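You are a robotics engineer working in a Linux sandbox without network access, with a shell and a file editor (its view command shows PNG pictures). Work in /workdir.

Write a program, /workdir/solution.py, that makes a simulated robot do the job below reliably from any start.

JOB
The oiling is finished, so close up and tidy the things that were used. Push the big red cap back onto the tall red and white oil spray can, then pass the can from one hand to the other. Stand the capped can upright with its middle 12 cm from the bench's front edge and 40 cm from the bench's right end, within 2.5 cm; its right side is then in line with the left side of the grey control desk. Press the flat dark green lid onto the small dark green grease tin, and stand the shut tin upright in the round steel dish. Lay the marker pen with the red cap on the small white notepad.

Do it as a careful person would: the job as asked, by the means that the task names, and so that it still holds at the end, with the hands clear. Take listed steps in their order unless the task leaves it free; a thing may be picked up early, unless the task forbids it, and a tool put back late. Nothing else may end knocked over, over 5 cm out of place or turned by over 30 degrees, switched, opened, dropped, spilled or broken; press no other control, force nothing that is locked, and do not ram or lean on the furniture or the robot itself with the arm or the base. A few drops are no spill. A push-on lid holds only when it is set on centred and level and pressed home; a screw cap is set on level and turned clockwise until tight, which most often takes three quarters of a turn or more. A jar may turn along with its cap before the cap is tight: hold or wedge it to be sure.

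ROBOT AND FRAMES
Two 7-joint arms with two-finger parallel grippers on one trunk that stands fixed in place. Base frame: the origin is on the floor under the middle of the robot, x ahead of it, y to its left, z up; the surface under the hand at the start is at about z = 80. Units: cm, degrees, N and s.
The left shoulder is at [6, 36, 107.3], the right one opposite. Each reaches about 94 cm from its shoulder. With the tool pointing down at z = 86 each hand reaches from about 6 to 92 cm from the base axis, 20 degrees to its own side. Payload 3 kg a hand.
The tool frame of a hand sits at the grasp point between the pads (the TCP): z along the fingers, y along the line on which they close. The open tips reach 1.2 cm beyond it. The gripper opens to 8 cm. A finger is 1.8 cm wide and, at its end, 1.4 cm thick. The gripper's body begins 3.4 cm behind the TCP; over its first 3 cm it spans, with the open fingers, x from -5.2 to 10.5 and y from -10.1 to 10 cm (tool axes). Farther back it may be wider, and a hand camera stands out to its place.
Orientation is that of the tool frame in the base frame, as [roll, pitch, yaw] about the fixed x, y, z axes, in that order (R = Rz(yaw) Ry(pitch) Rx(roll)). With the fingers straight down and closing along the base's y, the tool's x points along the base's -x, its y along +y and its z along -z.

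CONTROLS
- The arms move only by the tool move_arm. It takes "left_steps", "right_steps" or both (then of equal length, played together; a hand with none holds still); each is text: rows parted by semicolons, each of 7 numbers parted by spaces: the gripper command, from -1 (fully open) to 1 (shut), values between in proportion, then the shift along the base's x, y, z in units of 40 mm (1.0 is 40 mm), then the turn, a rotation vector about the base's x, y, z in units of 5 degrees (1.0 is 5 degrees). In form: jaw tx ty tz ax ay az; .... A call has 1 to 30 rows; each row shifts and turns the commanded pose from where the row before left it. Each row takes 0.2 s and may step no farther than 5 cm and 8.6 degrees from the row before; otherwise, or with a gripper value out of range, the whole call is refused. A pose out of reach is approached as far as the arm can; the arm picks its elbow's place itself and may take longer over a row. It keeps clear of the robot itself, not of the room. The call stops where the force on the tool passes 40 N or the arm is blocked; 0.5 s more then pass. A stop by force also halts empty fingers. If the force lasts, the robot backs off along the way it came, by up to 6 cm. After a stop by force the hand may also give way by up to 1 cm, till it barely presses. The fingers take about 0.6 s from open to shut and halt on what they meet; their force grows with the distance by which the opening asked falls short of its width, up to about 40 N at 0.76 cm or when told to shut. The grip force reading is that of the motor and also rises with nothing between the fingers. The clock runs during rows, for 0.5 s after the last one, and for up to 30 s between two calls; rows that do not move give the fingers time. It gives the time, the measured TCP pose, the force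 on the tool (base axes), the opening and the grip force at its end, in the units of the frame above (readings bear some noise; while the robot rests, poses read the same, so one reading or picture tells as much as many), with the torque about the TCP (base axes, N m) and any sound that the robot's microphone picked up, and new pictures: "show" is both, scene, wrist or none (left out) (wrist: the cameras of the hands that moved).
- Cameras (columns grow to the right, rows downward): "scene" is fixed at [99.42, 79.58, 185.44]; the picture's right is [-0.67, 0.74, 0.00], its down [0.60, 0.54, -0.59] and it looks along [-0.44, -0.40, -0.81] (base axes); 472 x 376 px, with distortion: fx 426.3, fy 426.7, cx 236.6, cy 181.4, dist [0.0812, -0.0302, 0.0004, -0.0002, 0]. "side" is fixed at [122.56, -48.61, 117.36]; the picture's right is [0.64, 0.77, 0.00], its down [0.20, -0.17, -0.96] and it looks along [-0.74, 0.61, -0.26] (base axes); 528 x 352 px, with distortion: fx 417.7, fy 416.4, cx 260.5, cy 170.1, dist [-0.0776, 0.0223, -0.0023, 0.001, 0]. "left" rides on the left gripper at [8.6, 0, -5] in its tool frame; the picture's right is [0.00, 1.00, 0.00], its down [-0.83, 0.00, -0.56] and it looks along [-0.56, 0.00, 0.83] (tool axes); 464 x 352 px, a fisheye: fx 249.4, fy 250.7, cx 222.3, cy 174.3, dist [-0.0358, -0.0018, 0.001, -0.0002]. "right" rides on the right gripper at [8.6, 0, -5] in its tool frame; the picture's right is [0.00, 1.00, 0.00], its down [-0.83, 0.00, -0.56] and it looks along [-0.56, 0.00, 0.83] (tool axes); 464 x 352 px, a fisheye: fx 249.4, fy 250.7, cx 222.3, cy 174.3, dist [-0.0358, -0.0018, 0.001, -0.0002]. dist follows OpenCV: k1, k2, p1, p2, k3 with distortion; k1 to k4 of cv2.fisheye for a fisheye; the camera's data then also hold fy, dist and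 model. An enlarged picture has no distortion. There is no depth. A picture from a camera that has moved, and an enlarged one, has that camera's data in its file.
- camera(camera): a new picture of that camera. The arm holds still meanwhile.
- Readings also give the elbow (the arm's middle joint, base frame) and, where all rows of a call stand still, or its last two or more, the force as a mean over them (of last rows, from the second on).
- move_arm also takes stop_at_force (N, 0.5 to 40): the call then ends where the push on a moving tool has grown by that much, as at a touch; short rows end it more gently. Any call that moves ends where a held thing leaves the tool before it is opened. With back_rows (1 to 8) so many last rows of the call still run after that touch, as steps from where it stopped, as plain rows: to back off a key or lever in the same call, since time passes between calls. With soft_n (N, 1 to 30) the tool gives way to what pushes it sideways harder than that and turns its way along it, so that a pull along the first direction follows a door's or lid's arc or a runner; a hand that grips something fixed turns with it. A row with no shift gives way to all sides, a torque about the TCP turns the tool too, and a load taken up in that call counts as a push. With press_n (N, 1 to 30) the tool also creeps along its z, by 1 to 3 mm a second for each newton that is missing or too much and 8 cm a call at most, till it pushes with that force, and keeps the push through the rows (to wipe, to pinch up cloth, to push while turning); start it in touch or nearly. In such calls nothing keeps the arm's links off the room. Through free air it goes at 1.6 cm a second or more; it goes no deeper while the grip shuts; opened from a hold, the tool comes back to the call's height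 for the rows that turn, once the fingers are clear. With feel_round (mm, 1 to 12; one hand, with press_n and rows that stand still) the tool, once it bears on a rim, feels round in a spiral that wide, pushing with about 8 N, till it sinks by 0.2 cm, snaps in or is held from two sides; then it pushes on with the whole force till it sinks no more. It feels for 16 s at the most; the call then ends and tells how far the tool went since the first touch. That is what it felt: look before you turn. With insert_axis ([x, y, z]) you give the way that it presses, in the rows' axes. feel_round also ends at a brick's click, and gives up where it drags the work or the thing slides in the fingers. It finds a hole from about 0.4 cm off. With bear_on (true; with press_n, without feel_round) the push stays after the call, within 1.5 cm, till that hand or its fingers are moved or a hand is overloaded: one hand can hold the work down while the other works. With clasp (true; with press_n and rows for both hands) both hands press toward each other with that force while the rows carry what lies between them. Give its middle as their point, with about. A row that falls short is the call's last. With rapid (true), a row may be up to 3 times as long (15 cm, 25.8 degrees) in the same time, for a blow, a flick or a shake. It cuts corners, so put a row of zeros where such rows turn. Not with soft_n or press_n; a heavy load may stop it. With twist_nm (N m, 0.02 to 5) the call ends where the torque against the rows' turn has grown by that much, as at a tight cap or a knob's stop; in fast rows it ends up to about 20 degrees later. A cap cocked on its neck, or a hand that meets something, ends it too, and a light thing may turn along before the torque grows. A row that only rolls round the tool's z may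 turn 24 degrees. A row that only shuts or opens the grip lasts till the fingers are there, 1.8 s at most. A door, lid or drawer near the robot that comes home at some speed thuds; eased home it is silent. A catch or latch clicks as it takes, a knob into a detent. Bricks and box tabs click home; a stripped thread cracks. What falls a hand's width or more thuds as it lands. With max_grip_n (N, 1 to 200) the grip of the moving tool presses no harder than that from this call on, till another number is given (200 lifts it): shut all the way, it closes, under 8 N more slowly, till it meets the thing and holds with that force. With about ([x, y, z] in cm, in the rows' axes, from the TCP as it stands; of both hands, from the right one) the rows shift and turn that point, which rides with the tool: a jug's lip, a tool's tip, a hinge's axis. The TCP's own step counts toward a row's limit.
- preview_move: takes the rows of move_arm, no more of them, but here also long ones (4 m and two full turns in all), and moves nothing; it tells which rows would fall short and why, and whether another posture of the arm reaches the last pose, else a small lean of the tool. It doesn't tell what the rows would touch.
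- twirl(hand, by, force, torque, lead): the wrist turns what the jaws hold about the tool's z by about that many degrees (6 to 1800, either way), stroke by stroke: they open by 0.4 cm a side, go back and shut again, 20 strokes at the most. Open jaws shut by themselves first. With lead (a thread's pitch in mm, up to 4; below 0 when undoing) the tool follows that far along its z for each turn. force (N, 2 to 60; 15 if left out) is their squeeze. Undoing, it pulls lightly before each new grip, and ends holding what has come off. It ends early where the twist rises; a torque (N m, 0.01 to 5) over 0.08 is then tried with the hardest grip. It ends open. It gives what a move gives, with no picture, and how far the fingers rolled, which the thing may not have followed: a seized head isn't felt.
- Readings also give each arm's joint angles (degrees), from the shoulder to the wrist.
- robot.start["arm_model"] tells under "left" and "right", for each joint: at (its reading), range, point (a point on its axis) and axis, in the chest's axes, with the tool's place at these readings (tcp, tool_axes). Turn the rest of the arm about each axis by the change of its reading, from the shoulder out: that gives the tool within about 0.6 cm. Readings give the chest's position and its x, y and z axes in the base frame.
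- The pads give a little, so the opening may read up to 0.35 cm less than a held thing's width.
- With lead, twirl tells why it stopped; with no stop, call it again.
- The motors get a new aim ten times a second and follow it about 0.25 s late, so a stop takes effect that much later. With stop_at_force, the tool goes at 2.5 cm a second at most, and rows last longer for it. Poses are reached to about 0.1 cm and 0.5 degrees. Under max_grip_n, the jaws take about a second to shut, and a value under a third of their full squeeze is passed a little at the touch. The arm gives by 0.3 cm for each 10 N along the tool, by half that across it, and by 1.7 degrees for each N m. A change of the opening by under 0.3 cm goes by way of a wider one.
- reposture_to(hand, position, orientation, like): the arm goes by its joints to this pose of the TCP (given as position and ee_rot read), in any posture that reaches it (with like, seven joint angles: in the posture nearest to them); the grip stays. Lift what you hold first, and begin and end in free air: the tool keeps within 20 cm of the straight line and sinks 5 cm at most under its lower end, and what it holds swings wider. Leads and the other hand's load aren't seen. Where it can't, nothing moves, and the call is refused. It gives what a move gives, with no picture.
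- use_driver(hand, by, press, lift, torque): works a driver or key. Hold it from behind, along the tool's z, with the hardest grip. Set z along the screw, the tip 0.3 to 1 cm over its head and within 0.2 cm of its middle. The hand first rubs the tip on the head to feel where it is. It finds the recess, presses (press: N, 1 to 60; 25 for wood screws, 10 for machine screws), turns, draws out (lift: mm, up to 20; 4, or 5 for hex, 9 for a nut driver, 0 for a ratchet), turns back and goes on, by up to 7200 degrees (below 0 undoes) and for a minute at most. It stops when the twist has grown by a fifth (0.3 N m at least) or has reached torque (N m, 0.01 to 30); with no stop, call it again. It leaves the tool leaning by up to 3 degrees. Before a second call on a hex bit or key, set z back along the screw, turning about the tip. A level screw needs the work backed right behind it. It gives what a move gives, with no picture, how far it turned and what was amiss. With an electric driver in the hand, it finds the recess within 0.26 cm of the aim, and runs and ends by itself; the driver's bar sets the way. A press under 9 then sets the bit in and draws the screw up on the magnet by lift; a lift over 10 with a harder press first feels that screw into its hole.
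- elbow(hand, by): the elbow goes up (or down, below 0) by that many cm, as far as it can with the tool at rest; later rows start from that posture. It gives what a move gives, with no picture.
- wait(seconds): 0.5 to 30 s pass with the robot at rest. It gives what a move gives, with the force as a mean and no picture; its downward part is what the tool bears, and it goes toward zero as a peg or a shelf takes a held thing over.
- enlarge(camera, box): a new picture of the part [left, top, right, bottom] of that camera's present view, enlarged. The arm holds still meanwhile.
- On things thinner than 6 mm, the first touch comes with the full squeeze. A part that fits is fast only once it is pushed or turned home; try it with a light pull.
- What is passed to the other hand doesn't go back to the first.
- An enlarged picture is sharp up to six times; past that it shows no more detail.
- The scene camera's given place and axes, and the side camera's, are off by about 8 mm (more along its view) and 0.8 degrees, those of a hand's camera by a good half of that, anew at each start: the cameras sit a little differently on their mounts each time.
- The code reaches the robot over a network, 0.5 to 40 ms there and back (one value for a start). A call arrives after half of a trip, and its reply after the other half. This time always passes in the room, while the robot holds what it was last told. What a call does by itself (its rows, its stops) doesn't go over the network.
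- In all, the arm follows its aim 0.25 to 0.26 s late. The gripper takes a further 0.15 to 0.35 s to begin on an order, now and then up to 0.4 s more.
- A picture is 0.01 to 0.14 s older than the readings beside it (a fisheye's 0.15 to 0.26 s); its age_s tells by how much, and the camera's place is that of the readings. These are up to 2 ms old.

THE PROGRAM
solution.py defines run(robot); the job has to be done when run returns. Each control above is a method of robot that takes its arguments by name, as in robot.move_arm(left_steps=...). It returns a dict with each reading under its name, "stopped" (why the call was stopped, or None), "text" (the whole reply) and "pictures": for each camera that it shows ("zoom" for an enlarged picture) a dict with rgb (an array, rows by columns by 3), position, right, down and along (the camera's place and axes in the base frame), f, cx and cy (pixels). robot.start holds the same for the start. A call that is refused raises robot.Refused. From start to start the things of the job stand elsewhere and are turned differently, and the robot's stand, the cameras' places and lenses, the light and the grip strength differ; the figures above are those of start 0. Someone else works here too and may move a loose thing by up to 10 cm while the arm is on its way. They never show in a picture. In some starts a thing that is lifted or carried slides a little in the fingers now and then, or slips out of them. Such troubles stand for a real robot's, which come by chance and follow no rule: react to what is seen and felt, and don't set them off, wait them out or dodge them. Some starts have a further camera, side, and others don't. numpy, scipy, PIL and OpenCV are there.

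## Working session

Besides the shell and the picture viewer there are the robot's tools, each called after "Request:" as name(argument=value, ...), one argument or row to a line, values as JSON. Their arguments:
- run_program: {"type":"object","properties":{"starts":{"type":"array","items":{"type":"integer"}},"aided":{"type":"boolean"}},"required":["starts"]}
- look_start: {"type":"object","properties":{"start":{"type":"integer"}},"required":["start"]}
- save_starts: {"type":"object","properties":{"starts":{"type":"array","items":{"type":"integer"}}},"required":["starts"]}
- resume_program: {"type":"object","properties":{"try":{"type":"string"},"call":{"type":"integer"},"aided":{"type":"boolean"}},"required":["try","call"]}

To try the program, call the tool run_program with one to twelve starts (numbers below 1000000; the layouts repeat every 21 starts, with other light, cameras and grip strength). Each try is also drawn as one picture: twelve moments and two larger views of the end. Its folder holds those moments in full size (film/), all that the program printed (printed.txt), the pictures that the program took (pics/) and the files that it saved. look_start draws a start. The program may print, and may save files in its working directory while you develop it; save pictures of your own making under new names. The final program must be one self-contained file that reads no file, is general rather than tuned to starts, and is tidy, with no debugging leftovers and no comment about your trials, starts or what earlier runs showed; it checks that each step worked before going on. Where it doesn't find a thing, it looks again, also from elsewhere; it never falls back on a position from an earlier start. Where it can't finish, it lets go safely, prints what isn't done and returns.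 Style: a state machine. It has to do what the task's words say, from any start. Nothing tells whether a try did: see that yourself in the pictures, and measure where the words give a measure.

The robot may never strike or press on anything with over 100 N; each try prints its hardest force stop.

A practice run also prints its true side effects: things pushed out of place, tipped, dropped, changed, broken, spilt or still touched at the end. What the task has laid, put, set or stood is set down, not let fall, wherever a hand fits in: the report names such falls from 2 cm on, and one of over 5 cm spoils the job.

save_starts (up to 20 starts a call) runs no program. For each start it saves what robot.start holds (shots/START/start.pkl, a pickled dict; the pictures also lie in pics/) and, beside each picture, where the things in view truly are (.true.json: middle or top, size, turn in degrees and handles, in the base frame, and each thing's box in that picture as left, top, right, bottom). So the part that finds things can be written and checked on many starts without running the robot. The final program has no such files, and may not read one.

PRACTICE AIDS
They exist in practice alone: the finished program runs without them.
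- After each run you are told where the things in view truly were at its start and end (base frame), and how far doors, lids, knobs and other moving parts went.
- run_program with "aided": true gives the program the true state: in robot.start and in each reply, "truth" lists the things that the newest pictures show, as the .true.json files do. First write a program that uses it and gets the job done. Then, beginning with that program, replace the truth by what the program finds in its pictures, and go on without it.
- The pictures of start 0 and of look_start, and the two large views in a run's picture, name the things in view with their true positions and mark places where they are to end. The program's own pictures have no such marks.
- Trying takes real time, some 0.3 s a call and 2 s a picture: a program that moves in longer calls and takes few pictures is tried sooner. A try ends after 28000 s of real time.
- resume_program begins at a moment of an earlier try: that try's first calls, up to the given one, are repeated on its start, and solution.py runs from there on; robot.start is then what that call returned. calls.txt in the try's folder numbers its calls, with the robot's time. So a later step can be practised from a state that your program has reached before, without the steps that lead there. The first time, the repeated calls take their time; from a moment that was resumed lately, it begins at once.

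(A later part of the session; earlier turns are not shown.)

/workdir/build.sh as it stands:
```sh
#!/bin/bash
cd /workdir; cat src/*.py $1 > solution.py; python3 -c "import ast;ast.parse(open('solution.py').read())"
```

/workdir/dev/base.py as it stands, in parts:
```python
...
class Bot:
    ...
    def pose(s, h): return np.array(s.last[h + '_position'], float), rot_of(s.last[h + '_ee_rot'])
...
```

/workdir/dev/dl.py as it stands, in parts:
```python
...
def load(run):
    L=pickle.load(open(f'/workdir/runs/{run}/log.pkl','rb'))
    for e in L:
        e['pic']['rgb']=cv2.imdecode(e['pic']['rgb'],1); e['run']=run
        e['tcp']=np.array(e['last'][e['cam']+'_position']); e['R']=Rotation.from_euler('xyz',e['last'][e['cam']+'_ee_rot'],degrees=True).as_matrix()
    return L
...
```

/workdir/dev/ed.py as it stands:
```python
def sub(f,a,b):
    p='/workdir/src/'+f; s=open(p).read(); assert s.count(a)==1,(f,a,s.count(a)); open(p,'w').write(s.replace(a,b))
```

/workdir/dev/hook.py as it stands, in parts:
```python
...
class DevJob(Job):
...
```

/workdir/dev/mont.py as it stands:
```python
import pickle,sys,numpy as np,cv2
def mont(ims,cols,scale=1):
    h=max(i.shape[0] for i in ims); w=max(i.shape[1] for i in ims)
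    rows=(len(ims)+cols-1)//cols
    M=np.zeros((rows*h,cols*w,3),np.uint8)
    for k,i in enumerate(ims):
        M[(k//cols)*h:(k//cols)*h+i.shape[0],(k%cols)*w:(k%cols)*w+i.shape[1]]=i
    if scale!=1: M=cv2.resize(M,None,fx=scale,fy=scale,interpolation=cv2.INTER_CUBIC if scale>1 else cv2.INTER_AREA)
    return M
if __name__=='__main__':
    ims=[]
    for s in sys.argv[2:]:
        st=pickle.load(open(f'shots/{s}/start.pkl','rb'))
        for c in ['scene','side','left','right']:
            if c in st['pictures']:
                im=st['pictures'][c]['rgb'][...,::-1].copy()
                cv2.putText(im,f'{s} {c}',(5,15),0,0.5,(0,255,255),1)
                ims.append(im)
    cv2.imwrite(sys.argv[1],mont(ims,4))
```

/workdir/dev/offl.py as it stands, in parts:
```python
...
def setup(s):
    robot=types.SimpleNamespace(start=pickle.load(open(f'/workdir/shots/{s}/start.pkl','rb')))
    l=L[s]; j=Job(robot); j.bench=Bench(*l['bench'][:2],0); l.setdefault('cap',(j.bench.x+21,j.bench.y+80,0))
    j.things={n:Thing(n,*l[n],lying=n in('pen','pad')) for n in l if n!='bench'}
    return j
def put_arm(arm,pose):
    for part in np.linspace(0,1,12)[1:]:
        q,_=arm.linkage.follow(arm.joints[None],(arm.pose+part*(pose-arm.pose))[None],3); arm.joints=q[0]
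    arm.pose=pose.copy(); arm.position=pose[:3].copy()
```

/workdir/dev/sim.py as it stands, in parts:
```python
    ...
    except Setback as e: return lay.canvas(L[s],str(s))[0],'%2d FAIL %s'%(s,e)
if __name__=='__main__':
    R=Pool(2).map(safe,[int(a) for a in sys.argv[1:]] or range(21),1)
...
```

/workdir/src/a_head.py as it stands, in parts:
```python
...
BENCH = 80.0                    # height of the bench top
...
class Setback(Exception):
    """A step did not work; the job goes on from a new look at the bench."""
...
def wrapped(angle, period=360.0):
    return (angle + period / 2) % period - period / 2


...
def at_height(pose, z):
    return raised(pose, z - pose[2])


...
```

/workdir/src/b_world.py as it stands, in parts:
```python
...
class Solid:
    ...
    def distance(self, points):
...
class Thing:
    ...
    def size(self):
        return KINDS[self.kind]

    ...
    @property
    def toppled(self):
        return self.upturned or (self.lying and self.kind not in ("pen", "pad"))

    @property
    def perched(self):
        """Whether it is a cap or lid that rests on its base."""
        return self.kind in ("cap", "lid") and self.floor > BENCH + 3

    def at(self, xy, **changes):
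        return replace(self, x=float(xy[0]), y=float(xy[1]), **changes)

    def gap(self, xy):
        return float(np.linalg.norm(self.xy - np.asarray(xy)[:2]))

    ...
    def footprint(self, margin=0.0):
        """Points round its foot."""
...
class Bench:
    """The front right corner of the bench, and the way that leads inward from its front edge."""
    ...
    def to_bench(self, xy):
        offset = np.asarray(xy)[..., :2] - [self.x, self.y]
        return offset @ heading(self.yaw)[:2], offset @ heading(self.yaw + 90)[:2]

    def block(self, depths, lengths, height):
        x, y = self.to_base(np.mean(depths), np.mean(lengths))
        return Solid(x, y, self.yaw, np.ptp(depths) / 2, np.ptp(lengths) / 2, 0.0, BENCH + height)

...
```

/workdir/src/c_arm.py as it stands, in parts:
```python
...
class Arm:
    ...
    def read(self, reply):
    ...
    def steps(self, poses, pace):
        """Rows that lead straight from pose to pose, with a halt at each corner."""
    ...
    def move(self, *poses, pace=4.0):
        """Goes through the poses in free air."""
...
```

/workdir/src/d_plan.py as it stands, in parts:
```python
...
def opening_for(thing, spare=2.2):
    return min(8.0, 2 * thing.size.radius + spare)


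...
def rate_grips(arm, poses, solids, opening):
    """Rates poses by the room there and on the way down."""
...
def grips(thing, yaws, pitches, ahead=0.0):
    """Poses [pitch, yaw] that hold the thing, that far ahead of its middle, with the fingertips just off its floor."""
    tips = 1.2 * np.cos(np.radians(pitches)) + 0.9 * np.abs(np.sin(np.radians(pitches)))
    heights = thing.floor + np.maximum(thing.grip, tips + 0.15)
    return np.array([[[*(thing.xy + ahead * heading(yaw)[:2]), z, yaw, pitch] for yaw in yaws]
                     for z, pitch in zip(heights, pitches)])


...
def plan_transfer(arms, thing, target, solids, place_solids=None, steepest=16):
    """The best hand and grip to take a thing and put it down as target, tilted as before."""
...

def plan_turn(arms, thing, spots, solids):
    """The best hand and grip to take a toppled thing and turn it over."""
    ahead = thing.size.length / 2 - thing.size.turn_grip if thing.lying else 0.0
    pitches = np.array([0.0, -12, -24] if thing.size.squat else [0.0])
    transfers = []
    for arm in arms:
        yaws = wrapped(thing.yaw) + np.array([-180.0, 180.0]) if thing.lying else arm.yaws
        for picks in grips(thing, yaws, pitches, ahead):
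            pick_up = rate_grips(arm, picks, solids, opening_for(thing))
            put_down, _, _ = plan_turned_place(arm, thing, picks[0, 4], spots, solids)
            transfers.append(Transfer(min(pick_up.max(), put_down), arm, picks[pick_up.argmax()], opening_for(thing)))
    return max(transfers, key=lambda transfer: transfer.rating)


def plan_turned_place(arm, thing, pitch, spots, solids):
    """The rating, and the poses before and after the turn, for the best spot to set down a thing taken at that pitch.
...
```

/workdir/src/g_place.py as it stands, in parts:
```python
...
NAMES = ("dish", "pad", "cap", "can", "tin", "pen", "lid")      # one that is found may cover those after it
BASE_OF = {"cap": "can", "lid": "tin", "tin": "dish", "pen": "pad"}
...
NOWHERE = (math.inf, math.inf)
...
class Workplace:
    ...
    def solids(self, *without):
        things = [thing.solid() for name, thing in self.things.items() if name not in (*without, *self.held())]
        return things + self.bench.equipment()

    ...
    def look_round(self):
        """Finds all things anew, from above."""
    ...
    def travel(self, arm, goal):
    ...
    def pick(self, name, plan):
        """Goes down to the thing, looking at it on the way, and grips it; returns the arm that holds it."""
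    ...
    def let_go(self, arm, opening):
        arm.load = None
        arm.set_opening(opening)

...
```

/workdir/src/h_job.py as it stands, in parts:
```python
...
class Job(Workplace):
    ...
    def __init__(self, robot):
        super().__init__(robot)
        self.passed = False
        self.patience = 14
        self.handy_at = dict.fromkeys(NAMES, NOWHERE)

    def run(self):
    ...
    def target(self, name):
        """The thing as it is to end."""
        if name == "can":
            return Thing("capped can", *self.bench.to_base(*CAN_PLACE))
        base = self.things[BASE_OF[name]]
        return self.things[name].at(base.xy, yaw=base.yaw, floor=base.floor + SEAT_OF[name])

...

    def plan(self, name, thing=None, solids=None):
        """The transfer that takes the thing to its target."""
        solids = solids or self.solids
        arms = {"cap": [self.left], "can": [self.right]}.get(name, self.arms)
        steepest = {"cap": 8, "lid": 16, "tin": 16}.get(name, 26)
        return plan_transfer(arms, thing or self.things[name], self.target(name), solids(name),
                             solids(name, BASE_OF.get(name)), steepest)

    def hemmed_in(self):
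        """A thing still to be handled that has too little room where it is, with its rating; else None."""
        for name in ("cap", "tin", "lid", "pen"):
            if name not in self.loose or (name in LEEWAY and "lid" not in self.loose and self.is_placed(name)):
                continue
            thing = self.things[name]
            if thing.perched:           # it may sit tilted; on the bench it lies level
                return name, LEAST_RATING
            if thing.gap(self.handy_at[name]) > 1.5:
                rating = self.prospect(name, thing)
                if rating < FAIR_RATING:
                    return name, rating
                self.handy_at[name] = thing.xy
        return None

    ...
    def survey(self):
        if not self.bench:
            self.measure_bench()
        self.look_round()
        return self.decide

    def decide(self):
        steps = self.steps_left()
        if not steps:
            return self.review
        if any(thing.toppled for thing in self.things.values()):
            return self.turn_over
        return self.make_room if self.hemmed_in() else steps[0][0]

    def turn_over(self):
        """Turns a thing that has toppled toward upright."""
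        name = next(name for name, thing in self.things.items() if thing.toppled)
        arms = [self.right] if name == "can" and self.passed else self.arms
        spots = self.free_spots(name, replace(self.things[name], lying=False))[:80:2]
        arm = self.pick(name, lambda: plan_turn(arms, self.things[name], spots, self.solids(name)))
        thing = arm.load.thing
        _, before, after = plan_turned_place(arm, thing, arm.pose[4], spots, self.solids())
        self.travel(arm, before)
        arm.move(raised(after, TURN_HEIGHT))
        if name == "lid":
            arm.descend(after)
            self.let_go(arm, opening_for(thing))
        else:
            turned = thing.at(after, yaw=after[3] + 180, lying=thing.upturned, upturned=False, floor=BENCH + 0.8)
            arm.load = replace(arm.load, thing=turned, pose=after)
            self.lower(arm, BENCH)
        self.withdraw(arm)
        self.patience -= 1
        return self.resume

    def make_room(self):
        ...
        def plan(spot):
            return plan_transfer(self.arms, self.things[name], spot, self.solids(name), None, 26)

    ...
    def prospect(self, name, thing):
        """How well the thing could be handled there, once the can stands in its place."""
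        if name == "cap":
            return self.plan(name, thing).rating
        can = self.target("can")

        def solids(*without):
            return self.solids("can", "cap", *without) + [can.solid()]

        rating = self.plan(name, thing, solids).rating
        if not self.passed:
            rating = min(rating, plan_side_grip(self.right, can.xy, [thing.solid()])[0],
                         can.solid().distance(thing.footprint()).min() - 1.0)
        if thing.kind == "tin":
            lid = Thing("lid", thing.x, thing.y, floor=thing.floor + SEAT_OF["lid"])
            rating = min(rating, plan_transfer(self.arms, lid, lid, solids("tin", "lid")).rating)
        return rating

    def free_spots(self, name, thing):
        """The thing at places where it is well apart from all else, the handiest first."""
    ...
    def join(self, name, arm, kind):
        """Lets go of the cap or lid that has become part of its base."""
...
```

Request:
run_program(
  starts=[0,4,9,17,6],
  aided=true,
)

```text
start 0: the program ran to its end; ended at 811 s after 489 calls; force stops 0; side effects: grease tin tipped; picture: runs/041_start0/film.png
truly, at the start (base frame, cm): penetrating oil can middle [66.2, 23.0, 88.1], turned -90.0 degrees; front of the bench top [58.2, 35.0, 80.0], turned -90.0 degrees; grease tin middle [68.1, 5.5, 82.5], turned 39.0 degrees; parts dish top [52.3, 11.7, 81.4], turned -176.0 degrees; marker pen middle [68.0, -21.0, 80.9], turned -90.0 degrees; pad of test records middle [55.6, -15.9, 80.4], turned 87.0 degrees; grease tin lid middle [67.0, -7.0, 80.5], turned -90.0 degrees; end cap middle [81.7, -15.6, 82.9], turned -90.0 degrees; end cap middle [81.5, -20.6, 82.9], turned -50.0 degrees; steel parts dish middle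 [52.3, 11.7, 82.1], turned -176.0 degrees; end cap middle [81.7, -25.6, 82.9], turned -10.0 degrees; finished cylinder middle [81.7, -15.6, 81.5], turned -90.0 degrees; tray of finished cylinders middle [79.2, -20.5, 80.6], turned -90.0 degrees; finished cylinder middle [81.5, -20.6, 81.5], turned -50.0 degrees; lid middle [65.0, 35.0, 82.3], turned -90.0 degrees; finished cylinder middle [81.7, -25.6, 81.5], turned -10.0 degrees
truly, at the end (base frame, cm): penetrating oil can middle [56.1, -5.6, 88.1], turned 170.0 degrees; front of the bench top [58.2, 35.0, 80.0], turned -90.0 degrees; grease tin middle [62.9, 6.4, 82.3], turned 7.0 degrees; parts dish top [52.3, 11.7, 81.4], turned -176.0 degrees; marker pen middle [68.0, -21.0, 80.9], turned -90.0 degrees; pad of test records middle [55.6, -15.9, 80.4], turned 87.0 degrees; upper coils middle [92.0, 21.4, 92.9], slid to 0.0 (shut 0.0, open 0.8); steel parts dish middle [52.3, 11.7, 82.1], turned -176.0 degrees; grease tin lid middle [62.6, 8.7, 82.3], turned -172.0 degrees; red disc part middle [91.0, 39.5, 83.9], turned -90.0 degrees; lid middle [56.1, -5.7, 95.4], turned -175.0 degrees
truly, parts that move: upper coils slides from 0 (shut) to 8 (open) mm: 0 at the start, 0 to 0 on the way, 0 at the end; spring feeder slide slides from 0 (shut) to 66 (open) mm: 0 at the start, 0 to 0 on the way, 0 at the end
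   inject tin [67.  5. 82. 90. 85.] call 176
stow_tin: injected drop
   at call 176
       199 tin [62.9, 6.4, 82.3] t89 -> L
turn_over: no hand gets at the tin
   at call 199
       222 tin [62.9, 6.4, 82.3] t89 -> L
turn_over: no hand gets at the tin
   at call 222
       242 tin [62.9, 6.4, 82.3] t89 -> L
turn_over: no hand gets at the tin
   at call 242
       260 tin [62.9, 6.4, 82.3] t89 -> L
turn_over: no hand gets at the tin
   at call 260
       281 tin [62.9, 6.4, 82.3] t89 -> L
turn_over: no hand gets at the tin
   at call 281
       301 tin [62.9, 6.4, 82.3] t89 -> L
turn_over: no hand gets at the tin
   at call 301
       322 tin [62.9, 6.4, 82.3] t89 -> L
turn_over: no hand gets at the tin
   at call 322
       342 tin [62.9, 6.4, 82.3] t89 -> L
turn_over: no hand gets at the tin
   at call 342
       361 tin [62.9, 6.4, 82.3] t89 -> L
turn_over: no hand gets at the tin
   at call 361
       380 tin [62.9, 6.4, 82.3] t89 -> L
turn_over: no hand gets at the tin
   at call 380
       403 tin [62.9, 6.4, 82.3] t89 -> L
turn_over: no hand gets at the tin
   at call 403
       425 tin [62.9, 6.4, 82.3] t89 -> L
turn_over: no hand gets at the tin
   at call 425
       444 tin [62.9, 6.4, 82.3] t89 -> L
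turn_over: no hand gets at the tin
   at call 444
       466 tin [62.9, 6.4, 82.3] t89 -> L
turn_over: no hand gets at the tin
   at call 466
       487 tin [62.9, 6.4, 82.3] t89 -> L
turn_over: no hand gets at the tin
   at call 487
Not done: stand the tin in the dish; lay the pen on the notepad

start 4: the program ran to its end; ended at 497 s after 279 calls; force stops 0; side effects: none; picture: runs/041_start4/film.png
truly, at the start (base frame, cm): penetrating oil can middle [66.2, 18.0, 88.1], turned -90.0 degrees; front of the bench top [58.2, 30.0, 80.0], turned -90.0 degrees; grease tin middle [69.1, -5.2, 82.5], turned -87.0 degrees; parts dish top [51.1, 3.0, 81.4], turned -92.0 degrees; marker pen middle [68.0, -26.0, 80.9], turned -90.0 degrees; pad of test records middle [58.4, -22.6, 80.4], turned 161.0 degrees; lid middle [65.0, 30.0, 82.3], turned -90.0 degrees; steel parts dish middle [51.1, 3.0, 82.1], turned -92.0 degrees; grease tin lid middle [67.0, -12.0, 80.5], turned -90.0 degrees; spring feeder slide middle [92.0, 17.5, 82.6], slid to 0.0 (shut 0.0, open 6.6)
truly, at the end (base frame, cm): penetrating oil can middle [56.3, -9.9, 88.1], turned -150.0 degrees; front of the bench top [58.2, 30.0, 80.0], turned -90.0 degrees; grease tin middle [51.2, 2.8, 83.9], turned 159.0 degrees; parts dish top [51.1, 3.0, 81.4], turned -92.0 degrees; marker pen middle [58.6, -22.5, 81.7], turned 146.0 degrees; pad of test records middle [58.4, -22.6, 80.4], turned 161.0 degrees; lid middle [56.3, -9.9, 95.3], turned -135.0 degrees
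truly, parts that move: spring feeder slide slides from 0 (shut) to 66 (open) mm: 0 at the start, 0 to 0 on the way, 0 at the end; upper coils slides from 0 (shut) to 8 (open) mm: 0 at the start, 0 to 0 on the way, 0 at the end
   inject tin [67. -9. 82. 90. 85.] call 158
stow_tin: injected drop
   at call 158
       179 tin [64.5, -7.1, 82.3] t89 -> L
       215 
       277 
The job is done.

start 9: the program ran to its end; ended at 571 s after 323 calls; force stops 0; side effects: none; picture: runs/041_start9/film.png
truly, at the start (base frame, cm): penetrating oil can middle [74.6, 23.2, 88.1], turned -75.0 degrees; front of the bench top [63.2, 35.0, 80.0], turned -90.0 degrees; grease tin middle [75.9, 4.6, 82.5], turned -75.0 degrees; parts dish top [56.5, 19.1, 81.4], turned 89.0 degrees; marker pen middle [51.6, -17.1, 80.9], turned 105.0 degrees; pad of test records middle [64.9, -19.4, 80.4], turned 33.0 degrees; steel parts dish middle [56.5, 19.1, 82.1], turned 89.0 degrees; lid middle [70.0, 35.0, 82.3], turned -90.0 degrees; grease tin lid middle [72.0, -7.0, 80.5], turned -90.0 degrees; end cap middle [86.5, -20.6, 82.9], turned -50.0 degrees; end cap middle [86.7, -15.6, 82.9], turned -90.0 degrees; tray of finished cylinders middle [84.2, -20.5, 80.6], turned -90.0 degrees; end cap middle [86.7, -25.6, 82.9], turned -10.0 degrees
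truly, at the end (base frame, cm): penetrating oil can middle [61.1, -4.8, 88.1], turned -135.0 degrees; front of the bench top [63.2, 35.0, 80.0], turned -90.0 degrees; grease tin middle [56.3, 19.1, 83.9], turned 148.0 degrees; parts dish top [56.5, 19.1, 81.4], turned 89.0 degrees; marker pen middle [65.1, -19.7, 81.7], turned 48.0 degrees; pad of test records middle [64.9, -19.4, 80.4], turned 33.0 degrees; grease tin lid middle [56.3, 19.1, 86.2], turned -106.0 degrees; steel parts dish middle [56.5, 19.1, 82.1], turned 89.0 degrees
truly, parts that move: spring feeder slide slides from 0 (shut) to 66 (open) mm: 0 at the start, 0 to 0 on the way, 0 at the end; upper coils slides from 0 (shut) to 8 (open) mm: 0 at the start, 0 to 0 on the way, 0 at the end
stow_tin: the left arm fell short of its aim: stopped in row 18 (left hand): the arm was blocked (hand on something outside); the commanded pose is now the measured one
   at call 163
release: the left arm fell short of its aim: stopped in row 6 (left hand): the arm was blocked; the commanded pose is now the measured one
       187 tin [73.6, -13.2, 82.7] t180 -> U
       226 tin [69.8, -29.1, 82.3] t89 -> L
       259 
       321 
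The job is done.

start 17: the program ran to its end; ended at 726 s after 410 calls; force stops 0; side effects: grease tin tipped; picture: runs/041_start17/film.png
truly, at the start (base frame, cm): penetrating oil can middle [72.3, 22.6, 88.1], turned 133.0 degrees; front of the bench top [63.2, 35.0, 80.0], turned -90.0 degrees; grease tin middle [75.6, 3.2, 82.5], turned -143.0 degrees; parts dish top [56.0, 11.7, 81.4], turned 20.0 degrees; marker pen middle [72.3, -18.7, 80.9], turned -69.0 degrees; pad of test records middle [57.2, -20.5, 80.4], turned -106.0 degrees; lid middle [70.0, 35.0, 82.3], turned -90.0 degrees; steel parts dish middle [56.0, 11.7, 82.1], turned 20.0 degrees; grease tin lid middle [72.0, -7.0, 80.5], turned -90.0 degrees; end cap middle [86.5, -20.6, 82.9], turned -50.0 degrees; tray of finished cylinders middle [84.2, -20.5, 80.6], turned -90.0 degrees; end cap middle [86.7, -25.7, 82.9], turned -10.0 degrees; end cap middle [86.7, -15.7, 82.9], turned -90.0 degrees; finished cylinder middle [86.5, -20.6, 81.5], turned -50.0 degrees; finished cylinder middle [86.7, -25.7, 81.5], turned -10.0 degrees; finished cylinder middle [86.7, -15.7, 81.5], turned -90.0 degrees
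truly, at the end (base frame, cm): penetrating oil can middle [61.4, -4.9, 88.1], turned 73.0 degrees; front of the bench top [63.2, 35.0, 80.0], turned -90.0 degrees; grease tin middle [75.6, 2.9, 82.3], turned 0.0 degrees; parts dish top [55.2, 11.1, 81.4], turned 18.0 degrees; marker pen middle [72.3, -18.7, 80.9], turned -69.0 degrees; pad of test records middle [57.2, -20.5, 80.4], turned -106.0 degrees; red disc part middle [96.1, 39.5, 83.9], turned -90.0 degrees; steel parts dish middle [55.2, 11.1, 82.1], turned 18.0 degrees; grease tin lid middle [75.6, 5.2, 82.3], turned 180.0 degrees
truly, parts that move: spring feeder slide slides from 0 (shut) to 66 (open) mm: 0 at the start, 0 to 0 on the way, 0 at the end; upper coils slides from 0 (shut) to 8 (open) mm: 0 at the start, 0 to 0 on the way, 0 at the end
stow_tin: the left arm fell short of its aim: stopped in row 19 (left hand): the arm was blocked (hand on something outside); the commanded pose is now the measured one
   at call 162
release: the left arm fell short of its aim: stopped in row 3 (left hand): the arm was blocked; the commanded pose is now the measured one
       186 tin [75.6, 2.9, 82.3] t89 -> L
turn_over: no hand gets at the tin
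   at call 186
       206 tin [75.6, 2.9, 82.3] t89 -> L
turn_over: no hand gets at the tin
   at call 206
       225 tin [75.6, 2.9, 82.3] t89 -> L
turn_over: no hand gets at the tin
   at call 225
       245 tin [75.6, 2.9, 82.3] t89 -> L
turn_over: no hand gets at the tin
   at call 245
       265 tin [75.6, 2.9, 82.3] t89 -> L
turn_over: no hand gets at the tin
   at call 265
       285 tin [75.6, 2.9, 82.3] t89 -> L
turn_over: no hand gets at the tin
   at call 285
       306 tin [75.6, 2.9, 82.3] t89 -> L
turn_over: no hand gets at the tin
   at call 306
       329 tin [75.6, 2.9, 82.3] t89 -> L
turn_over: no hand gets at the tin
   at call 329
       349 tin [75.6, 2.9, 82.3] t89 -> L
turn_over: no hand gets at the tin
   at call 349
       369 tin [75.6, 2.9, 82.3] t89 -> L
turn_over: no hand gets at the tin
   at call 369
       388 tin [75.6, 2.9, 82.3] t89 -> L
turn_over: no hand gets at the tin
   at call 388
       408 tin [75.6, 2.9, 82.3] t89 -> L
turn_over: no hand gets at the tin
   at call 408
Not done: stand the tin in the dish; lay the pen on the notepad

start 6: the program ran to its end; ended at 440 s after 268 calls; force stops 0; side effects: none; picture: runs/041_start6/film.png
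truly, at the start (base frame, cm): penetrating oil can middle [68.6, 27.3, 88.1], turned -82.0 degrees; front of the bench top [58.2, 40.0, 80.0], turned -90.0 degrees; grease tin middle [64.5, 11.9, 82.5], turned -69.0 degrees; parts dish top [52.3, 25.5, 81.4], turned 91.0 degrees; marker pen middle [68.0, -16.0, 80.9], turned -90.0 degrees; pad of test records middle [51.5, -11.5, 80.4], turned -155.0 degrees; steel parts dish middle [52.3, 25.5, 82.1], turned 91.0 degrees; lid middle [65.0, 40.0, 82.3], turned -90.0 degrees; grease tin lid middle [67.0, -2.0, 80.5], turned -90.0 degrees; end cap middle [81.5, -15.6, 82.9], turned -50.0 degrees; end cap middle [81.7, -10.7, 82.9], turned -90.0 degrees; end cap middle [81.7, -20.7, 82.9], turned -10.0 degrees; tray of finished cylinders middle [79.2, -15.5, 80.6], turned -90.0 degrees; finished cylinder middle [81.5, -15.6, 81.5], turned -50.0 degrees; finished cylinder middle [81.7, -10.7, 81.5], turned -90.0 degrees; finished cylinder middle [81.7, -20.7, 81.5], turned -10.0 degrees
truly, at the end (base frame, cm): penetrating oil can middle [56.4, 0.2, 88.1], turned -142.0 degrees; front of the bench top [58.2, 40.0, 80.0], turned -90.0 degrees; grease tin middle [52.1, 25.3, 83.9], turned 168.0 degrees; parts dish top [52.3, 25.5, 81.4], turned 91.0 degrees; marker pen middle [51.7, -11.6, 81.7], turned 25.0 degrees; pad of test records middle [51.5, -11.5, 80.4], turned -155.0 degrees; grease tin lid middle [52.1, 25.3, 86.2], turned -136.0 degrees; steel parts dish middle [52.3, 25.5, 82.1], turned 91.0 degrees
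truly, parts that move: spring feeder slide slides from 0 (shut) to 66 (open) mm: 0 at the start, 0 to 0 on the way, 0 at the end; upper coils slides from 0 (shut) to 8 (open) mm: 0 at the start, 0 to 0 on the way, 0 at the end
stow_tin: the left hand met something on its way down
   at call 174
       203 
       266 
The job is done.
```

```bash
cd /workdir; cat dev/offl.py | head -40; echo ------; head -30 dev/sim.py
```

```text
import sys,pickle,time,types,glob
exec(''.join(open(f).read() for f in sorted(glob.glob('/workdir/src/*.py'))))
np.set_printoptions(precision=2,suppress=True,linewidth=200)
L=pickle.load(open('/workdir/dev/layouts.pkl','rb'))
def setup(s):
    robot=types.SimpleNamespace(start=pickle.load(open(f'/workdir/shots/{s}/start.pkl','rb')))
    l=L[s]; j=Job(robot); j.bench=Bench(*l['bench'][:2],0); l.setdefault('cap',(j.bench.x+21,j.bench.y+80,0))
    j.things={n:Thing(n,*l[n],lying=n in('pen','pad')) for n in l if n!='bench'}
    return j
def put_arm(arm,pose):
    for part in np.linspace(0,1,12)[1:]:
        q,_=arm.linkage.follow(arm.joints[None],(arm.pose+part*(pose-arm.pose))[None],3); arm.joints=q[0]
    arm.pose=pose.copy(); arm.position=pose[:3].copy()
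------
# offline walk through the job with ideal handling: prints the routes
exec(open('/workdir/dev/offl.py').read())
sys.path.insert(0,'/workdir/dev'); import lay
from mont import mont
from multiprocessing import Pool
COL=dict(can=(255,0,0),tin=(0,120,0),lid=(0,200,200),pen=(200,0,200),cap=(0,0,255))
def walk(s):
    j=setup(s); T=j.things; im,P=lay.canvas(L[s],str(s)); out=[]; t0=time.time()
    def carry(name,tr,target,base=None,over=None):
        arm=tr.arm; put_arm(arm,tr.pick); arm.load=Load(name,T[name],tr.pick,2*T[name].size.radius); arm.opening=0; arm.width=arm.load.width
        if name=='can':
            place=arm.load.pose_for(target,plan_side_grip(j.right,target.xy,j.solids())[1][3])
        else: place=plan_place(arm,target,j.solids(base))
        lvl=T[base].floor+T[base].height+1.2 if base else BENCH+CARRY_HEIGHT
        R=[arm.pose,*plan_route(arm,at_height(place,arm.load.height_over(lvl)),j.solids(),j.bench)]
        H=[arm.load.carried(p).floor-80 for p in R]; h0=arm.load.play+.6; hi=0
        for a,b,h in zip(R,R[1:],H):
            cv2.line(im,P(*a[:2]),P(*b[:2]),COL[name],1 if h<h0+.5 else 3); hi+=np.linalg.norm((a-b)[:2])*(h>h0+.5)
        out.append('%s%s %.1f p%d t%d h%.0f/%.0f'%(name,arm.side[0],tr.rating,tr.pick[4],place[3]-tr.pick[3],max(H),hi)+(' askew %d'%wrapped(place[3]-target.yaw,180) if name=='pen' else ''))
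        T[name]=arm.load.carried(place) if name=='pen' else target; arm.load=None; put_arm(arm,arm.home); arm.width=8
    j.pick=lambda name,plan:(name,plan())
    j.put=lambda a,best:(carry(a[0],a[1],best),cv2.circle(im,P(*best.xy),9,COL[a[0]],1))
    for a in j.arms: put_arm(a,a.home)
    while j.hemmed_in(): j.make_room()
    out.append('|')
    carry('cap',j.plan('cap'),j.target('cap'),'can'); del T['cap']; j.loose.remove('cap'); T['can']=replace(T['can'],kind='capped can')
    carry('can',plan_transfer([j.left],T['can'],j.target('can'),j.solids('can'),None,0),j.target('can')); j.passed=True; j.set_at['can']=T['can'].xy
    while j.hemmed_in(): j.make_room()
    carry('lid',j.plan('lid'),j.target('lid'),'tin'); del T['lid']; j.loose.remove('lid'); T['tin']=replace(T['tin'],kind='shut tin')
    carry('tin',j.plan('tin'),j.target('tin'),'dish'); carry('pen',j.plan('pen'),j.target('pen'),'pad')
```

```bash
cd /workdir; python3 - <<'E'
import pickle,cv2,numpy as np
L=pickle.load(open('runs/039_start9/log.pkl','rb'))
es=[e for e in L if 'review' in e['tag']]
b=es[0]['bench']; out=[]
for e in es[1:]:
    p=e['pic']; im=cv2.imdecode(p['rgb'],1)[...,::-1]
    A=np.column_stack([p['right'],p['down'],p['along']])
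    d,l=np.mgrid[22:44:0.08,100:25:-0.07]
    P=np.dstack([b['x']+d,b['y']+l,0*d+81.0])-p['position']; s=P@A; u=(s[...,:2]/s[...,2:]*p['f']+[p['cx'],p['cy']]).astype(np.float32)
    o=cv2.remap(np.ascontiguousarray(im),u,None,cv2.INTER_LINEAR)
    for k in range(30,100,5): cv2.putText(o,str(k),(int((100-k)/0.07)-8,12),0,0.4,(0,255,255),1)
    for k in range(25,44,2): cv2.putText(o,str(k)+'-',(2,int((k-22)/0.08)+4),0,0.4,(0,255,255),1)
    out.append(o); print(np.round(np.array(p['position'])-[b['x'],b['y'],80],1))
cv2.imwrite('dev/a.png',np.vstack(out))
E
```

```text
[ 8.4 37.9 41.5]
[12.1 56.6 41.8]
[12.2 81.6 41.8]
```

View /workdir/dev/a.png

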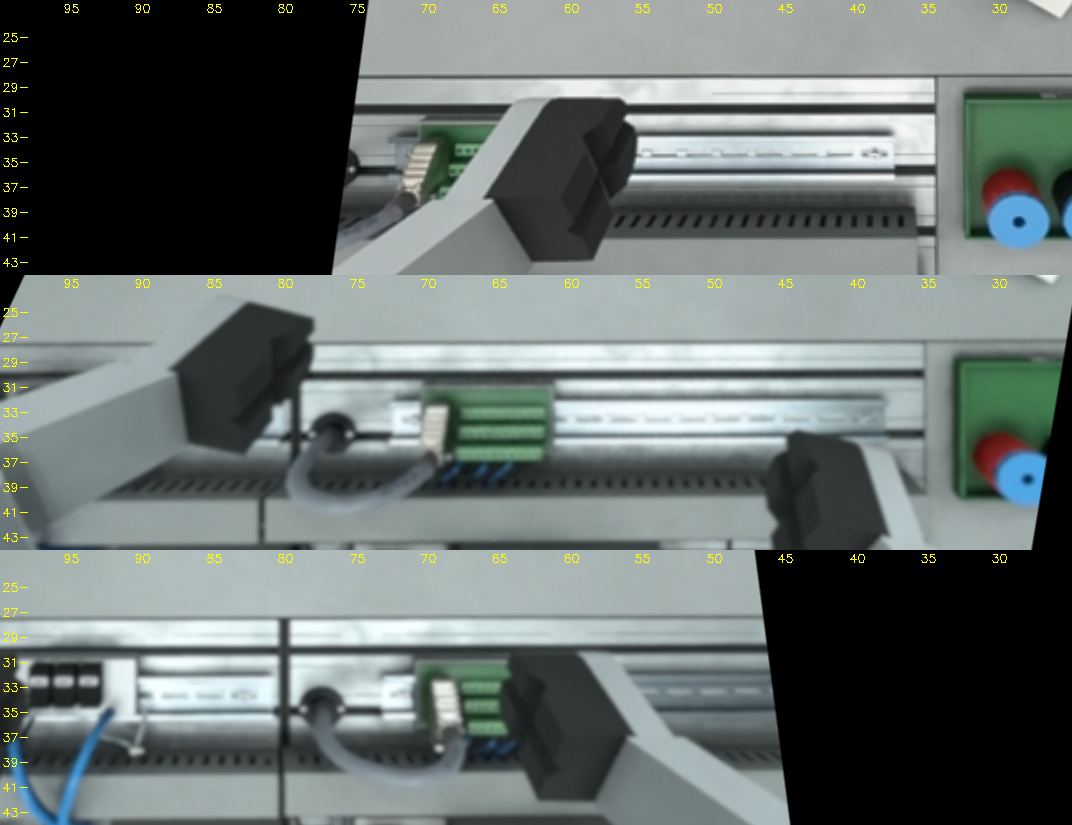

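```bash
cd /workdir; python3 - <<'E'
import pickle,cv2,numpy as np,glob
out=[];seen={}
for f in sorted(glob.glob('runs/0[23]*/log.pkl'))[::-1]:
    k=int(f.split('start')[1].split('/')[0])%21
    if k in seen: continue
    L=pickle.load(open(f,'rb')); es=[e for e in L if 'look_round' in e['tag']]
    if len(es)<4: continue
    e=es[2]; b=e['bench']
    p=e['pic']; im=cv2.imdecode(p['rgb'],1)[...,::-1]
    A=np.column_stack([p['right'],p['down'],p['along']])
    d,l=np.mgrid[27:41:0.16,95:25:-0.16]
    P=np.dstack([b['x']+d,b['y']+l,0*d+81.0])-p['position']; s=P@A; u=(s[...,:2]/s[...,2:]*p['f']+[p['cx'],p['cy']]).astype(np.float32)
    o=cv2.remap(np.ascontiguousarray(im),u,None,cv2.INTER_LINEAR)
    for q in range(30,95,10): cv2.putText(o,str(q),(int((95-q)/0.16)-8,84),0,0.4,(0,255,255),1)
    cv2.putText(o,'L%d'%k,(2,12),0,0.45,(0,0,255),1); seen[k]=o
out=[seen[k] for k in sorted(seen)]
while len(out)%3: out.append(out[0]*0)
cv2.imwrite('dev/a.png',np.vstack([np.hstack(out[i:i+3]) for i in range(0,len(out),3)]))
E
```

```text
(no output)
```

View /workdir/dev/a.png

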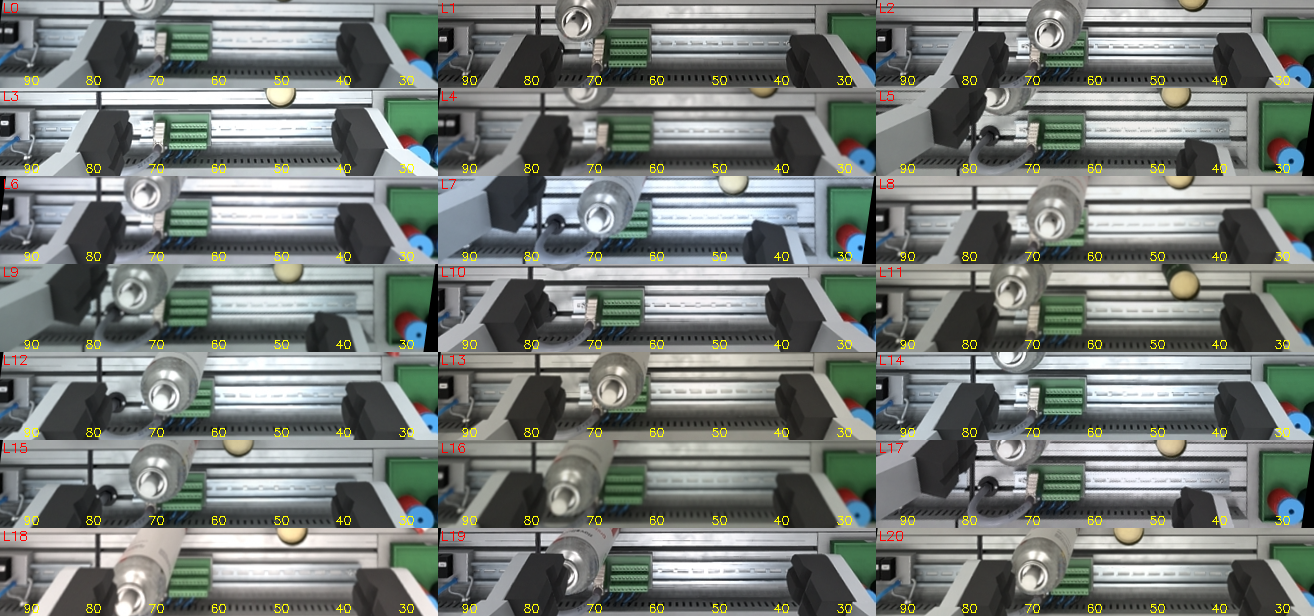

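```bash
cd /workdir; cat > dev/mc.py <<'E'
exec(open('/workdir/dev/offl.py').read())
from multiprocessing import Pool
def new_eq(self):
    return [self.block((29.5, 80), (-5, 34), 1.8), self.block((35, 80), (-5, 34), 3.4), self.block((32, 80), (34, 160), 1.0),
                self.block((31, 80), (59, 160), 5.2), self.block((33, 80), (66, 86), 8.5),
                self.block((37, 80), (34, 160), 8.0), self.block((42, 80), (-5, 160), 34.0),
                self.block((26, 90), (-90, -16), 25.0)]
old_eq=Bench.equipment
def one(a):
    s,name=a; rng=np.random.default_rng(s); j=setup(s); T=j.things; out=[]
    for arm in j.arms: put_arm(arm,arm.home)
    if name=='tin':
        del T['cap'],T['lid']; T['can']=j.target('can'); T['tin']=replace(T['tin'],kind='shut tin'); j.passed=True
    a0,a1=T[name].xy,T[BASE_OF[name]].xy
    while len(out)<6:
        th=T[name].at(a0+rng.uniform()*(a1-a0)+rng.normal(size=2)*5,lying=True,yaw=rng.uniform(0,360))
        d=j.bench.to_bench(th.xy)[0]
        if not 2<d<29.5 or min(replace(o,hollow=False).distance(th.footprint()).min() for o in j.solids(name)[:len(T)-1])<0: continue
        keep=T[name]; T[name]=th; r=[]
        for eq in (old_eq,new_eq):
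            Bench.equipment=eq
            spots=j.free_spots(name,replace(th,lying=False))[:80:8]
            r.append(plan_turn(j.arms,th,spots,j.solids(name)).rating)
        r.append(plan_transfer(j.arms,th,j.free_spots(name,th)[0],j.solids(name),None,26).rating)
        T[name]=keep; out.append(r)
    return out
if __name__=='__main__':
    with Pool(2) as p:
        for name in('tin','cap'):
            R=np.vstack(p.map(one,[(s,name) for s in range(21)]))
            for thr in(-1.5,-0.5): print(name,thr,(R>thr).mean(0).round(2),'either',(R[:,1:]>thr).any(1).mean().round(2))
E
time OMP_NUM_THREADS=1 timeout 570 python3 dev/mc.py
```

```text
tin -1.5 [0.63 0.64 0.93] either 0.94
tin -0.5 [0.57 0.57 0.88] either 0.89
cap -1.5 [0.37 0.37 0.71] either 0.71
cap -0.5 [0.33 0.33 0.6 ] either 0.63
real	6m42.188s
user	11m43.560s
sys	0m2.093s
```

```bash
cd /workdir; python3 - <<'E'
exec(open('/workdir/dev/ed.py').read())
sub('d_plan.py','''def plan_turn(arms, thing, spots, solids):
    """The best hand and grip to take a toppled thing and turn it over."""
    ahead = thing.size.length / 2 - thing.size.turn_grip if thing.lying else 0.0
    pitches = np.array([0.0, -12, -24] if thing.size.squat else [0.0])
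    transfers = []
    for arm in arms:
        yaws = wrapped(thing.yaw) + np.array([-180.0, 180.0]) if thing.lying else arm.yaws
        for picks in grips(thing, yaws, pitches, ahead):
            pick_up = rate_grips(arm, picks, solids, opening_for(thing))
''','''def turning_grips(arm, thing, solids):
    """Poses [pitch, yaw] that hold a toppled thing so that it can be turned over, and their ratings."""
    ahead = thing.size.length / 2 - thing.size.turn_grip if thing.lying else 0.0
    yaws = wrapped(thing.yaw) + np.array([-180.0, 180.0]) if thing.lying else arm.yaws
    picks = grips(thing, yaws, np.array([0.0, -12, -24] if thing.size.squat else [0.0]), ahead)
    return picks, rate_grips(arm, picks, solids, opening_for(thing))


def plan_turn(arms, thing, spots, solids):
    """The best hand and grip to take a toppled thing and turn it over."""
    transfers = []
    for arm in arms:
        for picks, pick_up in zip(*turning_grips(arm, thing, solids)):
''')
sub('h_job.py','''        self.handy_at = dict.fromkeys(NAMES, NOWHERE)
''','''        self.handy_at = {}
''')
sub('h_job.py','''    def plan(self, name, thing=None, solids=None):''','''    def toppled(self):
        return [name for name, thing in self.things.items() if thing.toppled]

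    def hands_for(self, name):
        """What has been passed on does not go back to the first hand."""
        return [self.right] if name == "can" and self.passed else self.arms

    def plan(self, name, thing=None, solids=None):''')
sub('h_job.py','''        arms = {"cap": [self.left], "can": [self.right]}.get(name, self.arms)
''','''        arms = [self.left] if name == "cap" else self.hands_for(name)
''')
sub('h_job.py','''        for name in ("cap", "tin", "lid", "pen"):
''','''        for name in self.toppled() or ("cap", "tin", "lid", "pen"):
''')
sub('h_job.py','''thing.gap(self.handy_at[name]) > 1.5''','''thing.gap(self.handy_at.get(name, NOWHERE)) > 1.5''')
sub('h_job.py','''        self.look_round()
        return self.decide
''','''        self.look_round()
        self.handy_at = {}
        return self.decide
''')
sub('h_job.py','''        if any(thing.toppled for thing in self.things.values()):
            return self.turn_over
        return self.make_room if self.hemmed_in() else steps[0][0]
''','''        if self.hemmed_in():
            return self.make_room
        return self.turn_over if self.toppled() else steps[0][0]
''')
sub('h_job.py','''        name = next(name for name, thing in self.things.items() if thing.toppled)
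        arms = [self.right] if name == "can" and self.passed else self.arms
        spots = self.free_spots(name, replace(self.things[name], lying=False))[:80:2]
        arm = self.pick(name, lambda: plan_turn(arms, self.things[name], spots, self.solids(name)))
''','''        name = self.toppled()[0]
        spots = self.free_spots(name, replace(self.things[name], lying=False))[:80:2]
        arm = self.pick(name, lambda: plan_turn(self.hands_for(name), self.things[name], spots, self.solids(name)))
''')
sub('h_job.py','''            return plan_transfer(self.arms, self.things[name], spot, self.solids(name), None, 26)''','''            return plan_transfer(self.hands_for(name), self.things[name], spot, self.solids(name), None, 26)''')
sub('h_job.py','''        if name == "cap":
            return self.plan(name, thing).rating
''','''        if thing.toppled:
            return min(max(turning_grips(arm, way, self.solids(name))[1].max() for arm in self.hands_for(name))
                       for way in (thing, replace(thing, yaw=thing.yaw + 180)))
        if name == "cap":
            return self.plan(name, thing).rating
''')
E
grep -n "passed" src/h_job.py | head -20
cat > dev/inject3.py <<'E'

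# ======================= lay the thing on its side at an awkward place (development only) =======================
import random
INJECT=dict(cap=1,tin=1)
_bring=DevJob.bring
def _inj_bring(s,arm,name):
    if not hasattr(s,'due'): s.rnd=random.Random(time.time_ns()); s.due=dict(INJECT)
    if s.due.get(name):
        s.due[name]-=1
        th=arm.load.thing; spots=s.free_spots(name,th); can=s.things['can']
        spots=sorted(spots,key=lambda p:p.gap(can.xy)+s.rnd.uniform(0,8))[:30]
        _,before,after=plan_turned_place(arm,th,arm.pose[4],spots,s.solids())
        s.travel(arm,before); arm.move(at_height(after,BENCH+8.0))
        s.let_go(arm,8.0); print('   inject',name,after.round(0),'call',s.robot.n); s.patience+=2; s.things[name]=th.at(after); raise Setback('injected drop')
    return _bring(s,arm,name)
DevJob.bring=_inj_bring
_lr=DevJob.look_round
def _look_round(s):
    try: _lr(s)
    finally:
        if s.robot.n>40: print('      ',s.robot.n,'; '.join('%s %s t%s -> %s'%(n,TRUTH[n]['centre'],TRUTH[n]['tilt'],n in s.things and 'P'*s.things[n].perched+'U'*s.things[n].upturned+'L'*s.things[n].lying) for n in ('cap','lid','tin') if n in TRUTH and n in s.loose and (TRUTH[n]['tilt']>3 or (n!='tin' and TRUTH[n]['centre'][2]>83))))
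DevJob.look_round=_look_round
_hi=DevJob.make_room
def make_room(s): print('      make_room',s.robot.n,s.hemmed_in()); return _hi(s)
DevJob.make_room=make_room
E
./build.sh "dev/hook.py dev/inject3.py"
```

```text
11:        self.passed = False
43:                 (self.passed, self.pass_can, "pass the can to the other hand"),
44:                 (self.passed and self.is_placed("can"), self.stand_can, "stand the can in its place"),
54:        """What has been passed on does not go back to the first hand."""
55:        return [self.right] if name == "can" and self.passed else self.arms
166:        self.passed = True
260:        if not self.passed:
277:        if name != "can" and not self.passed:
```

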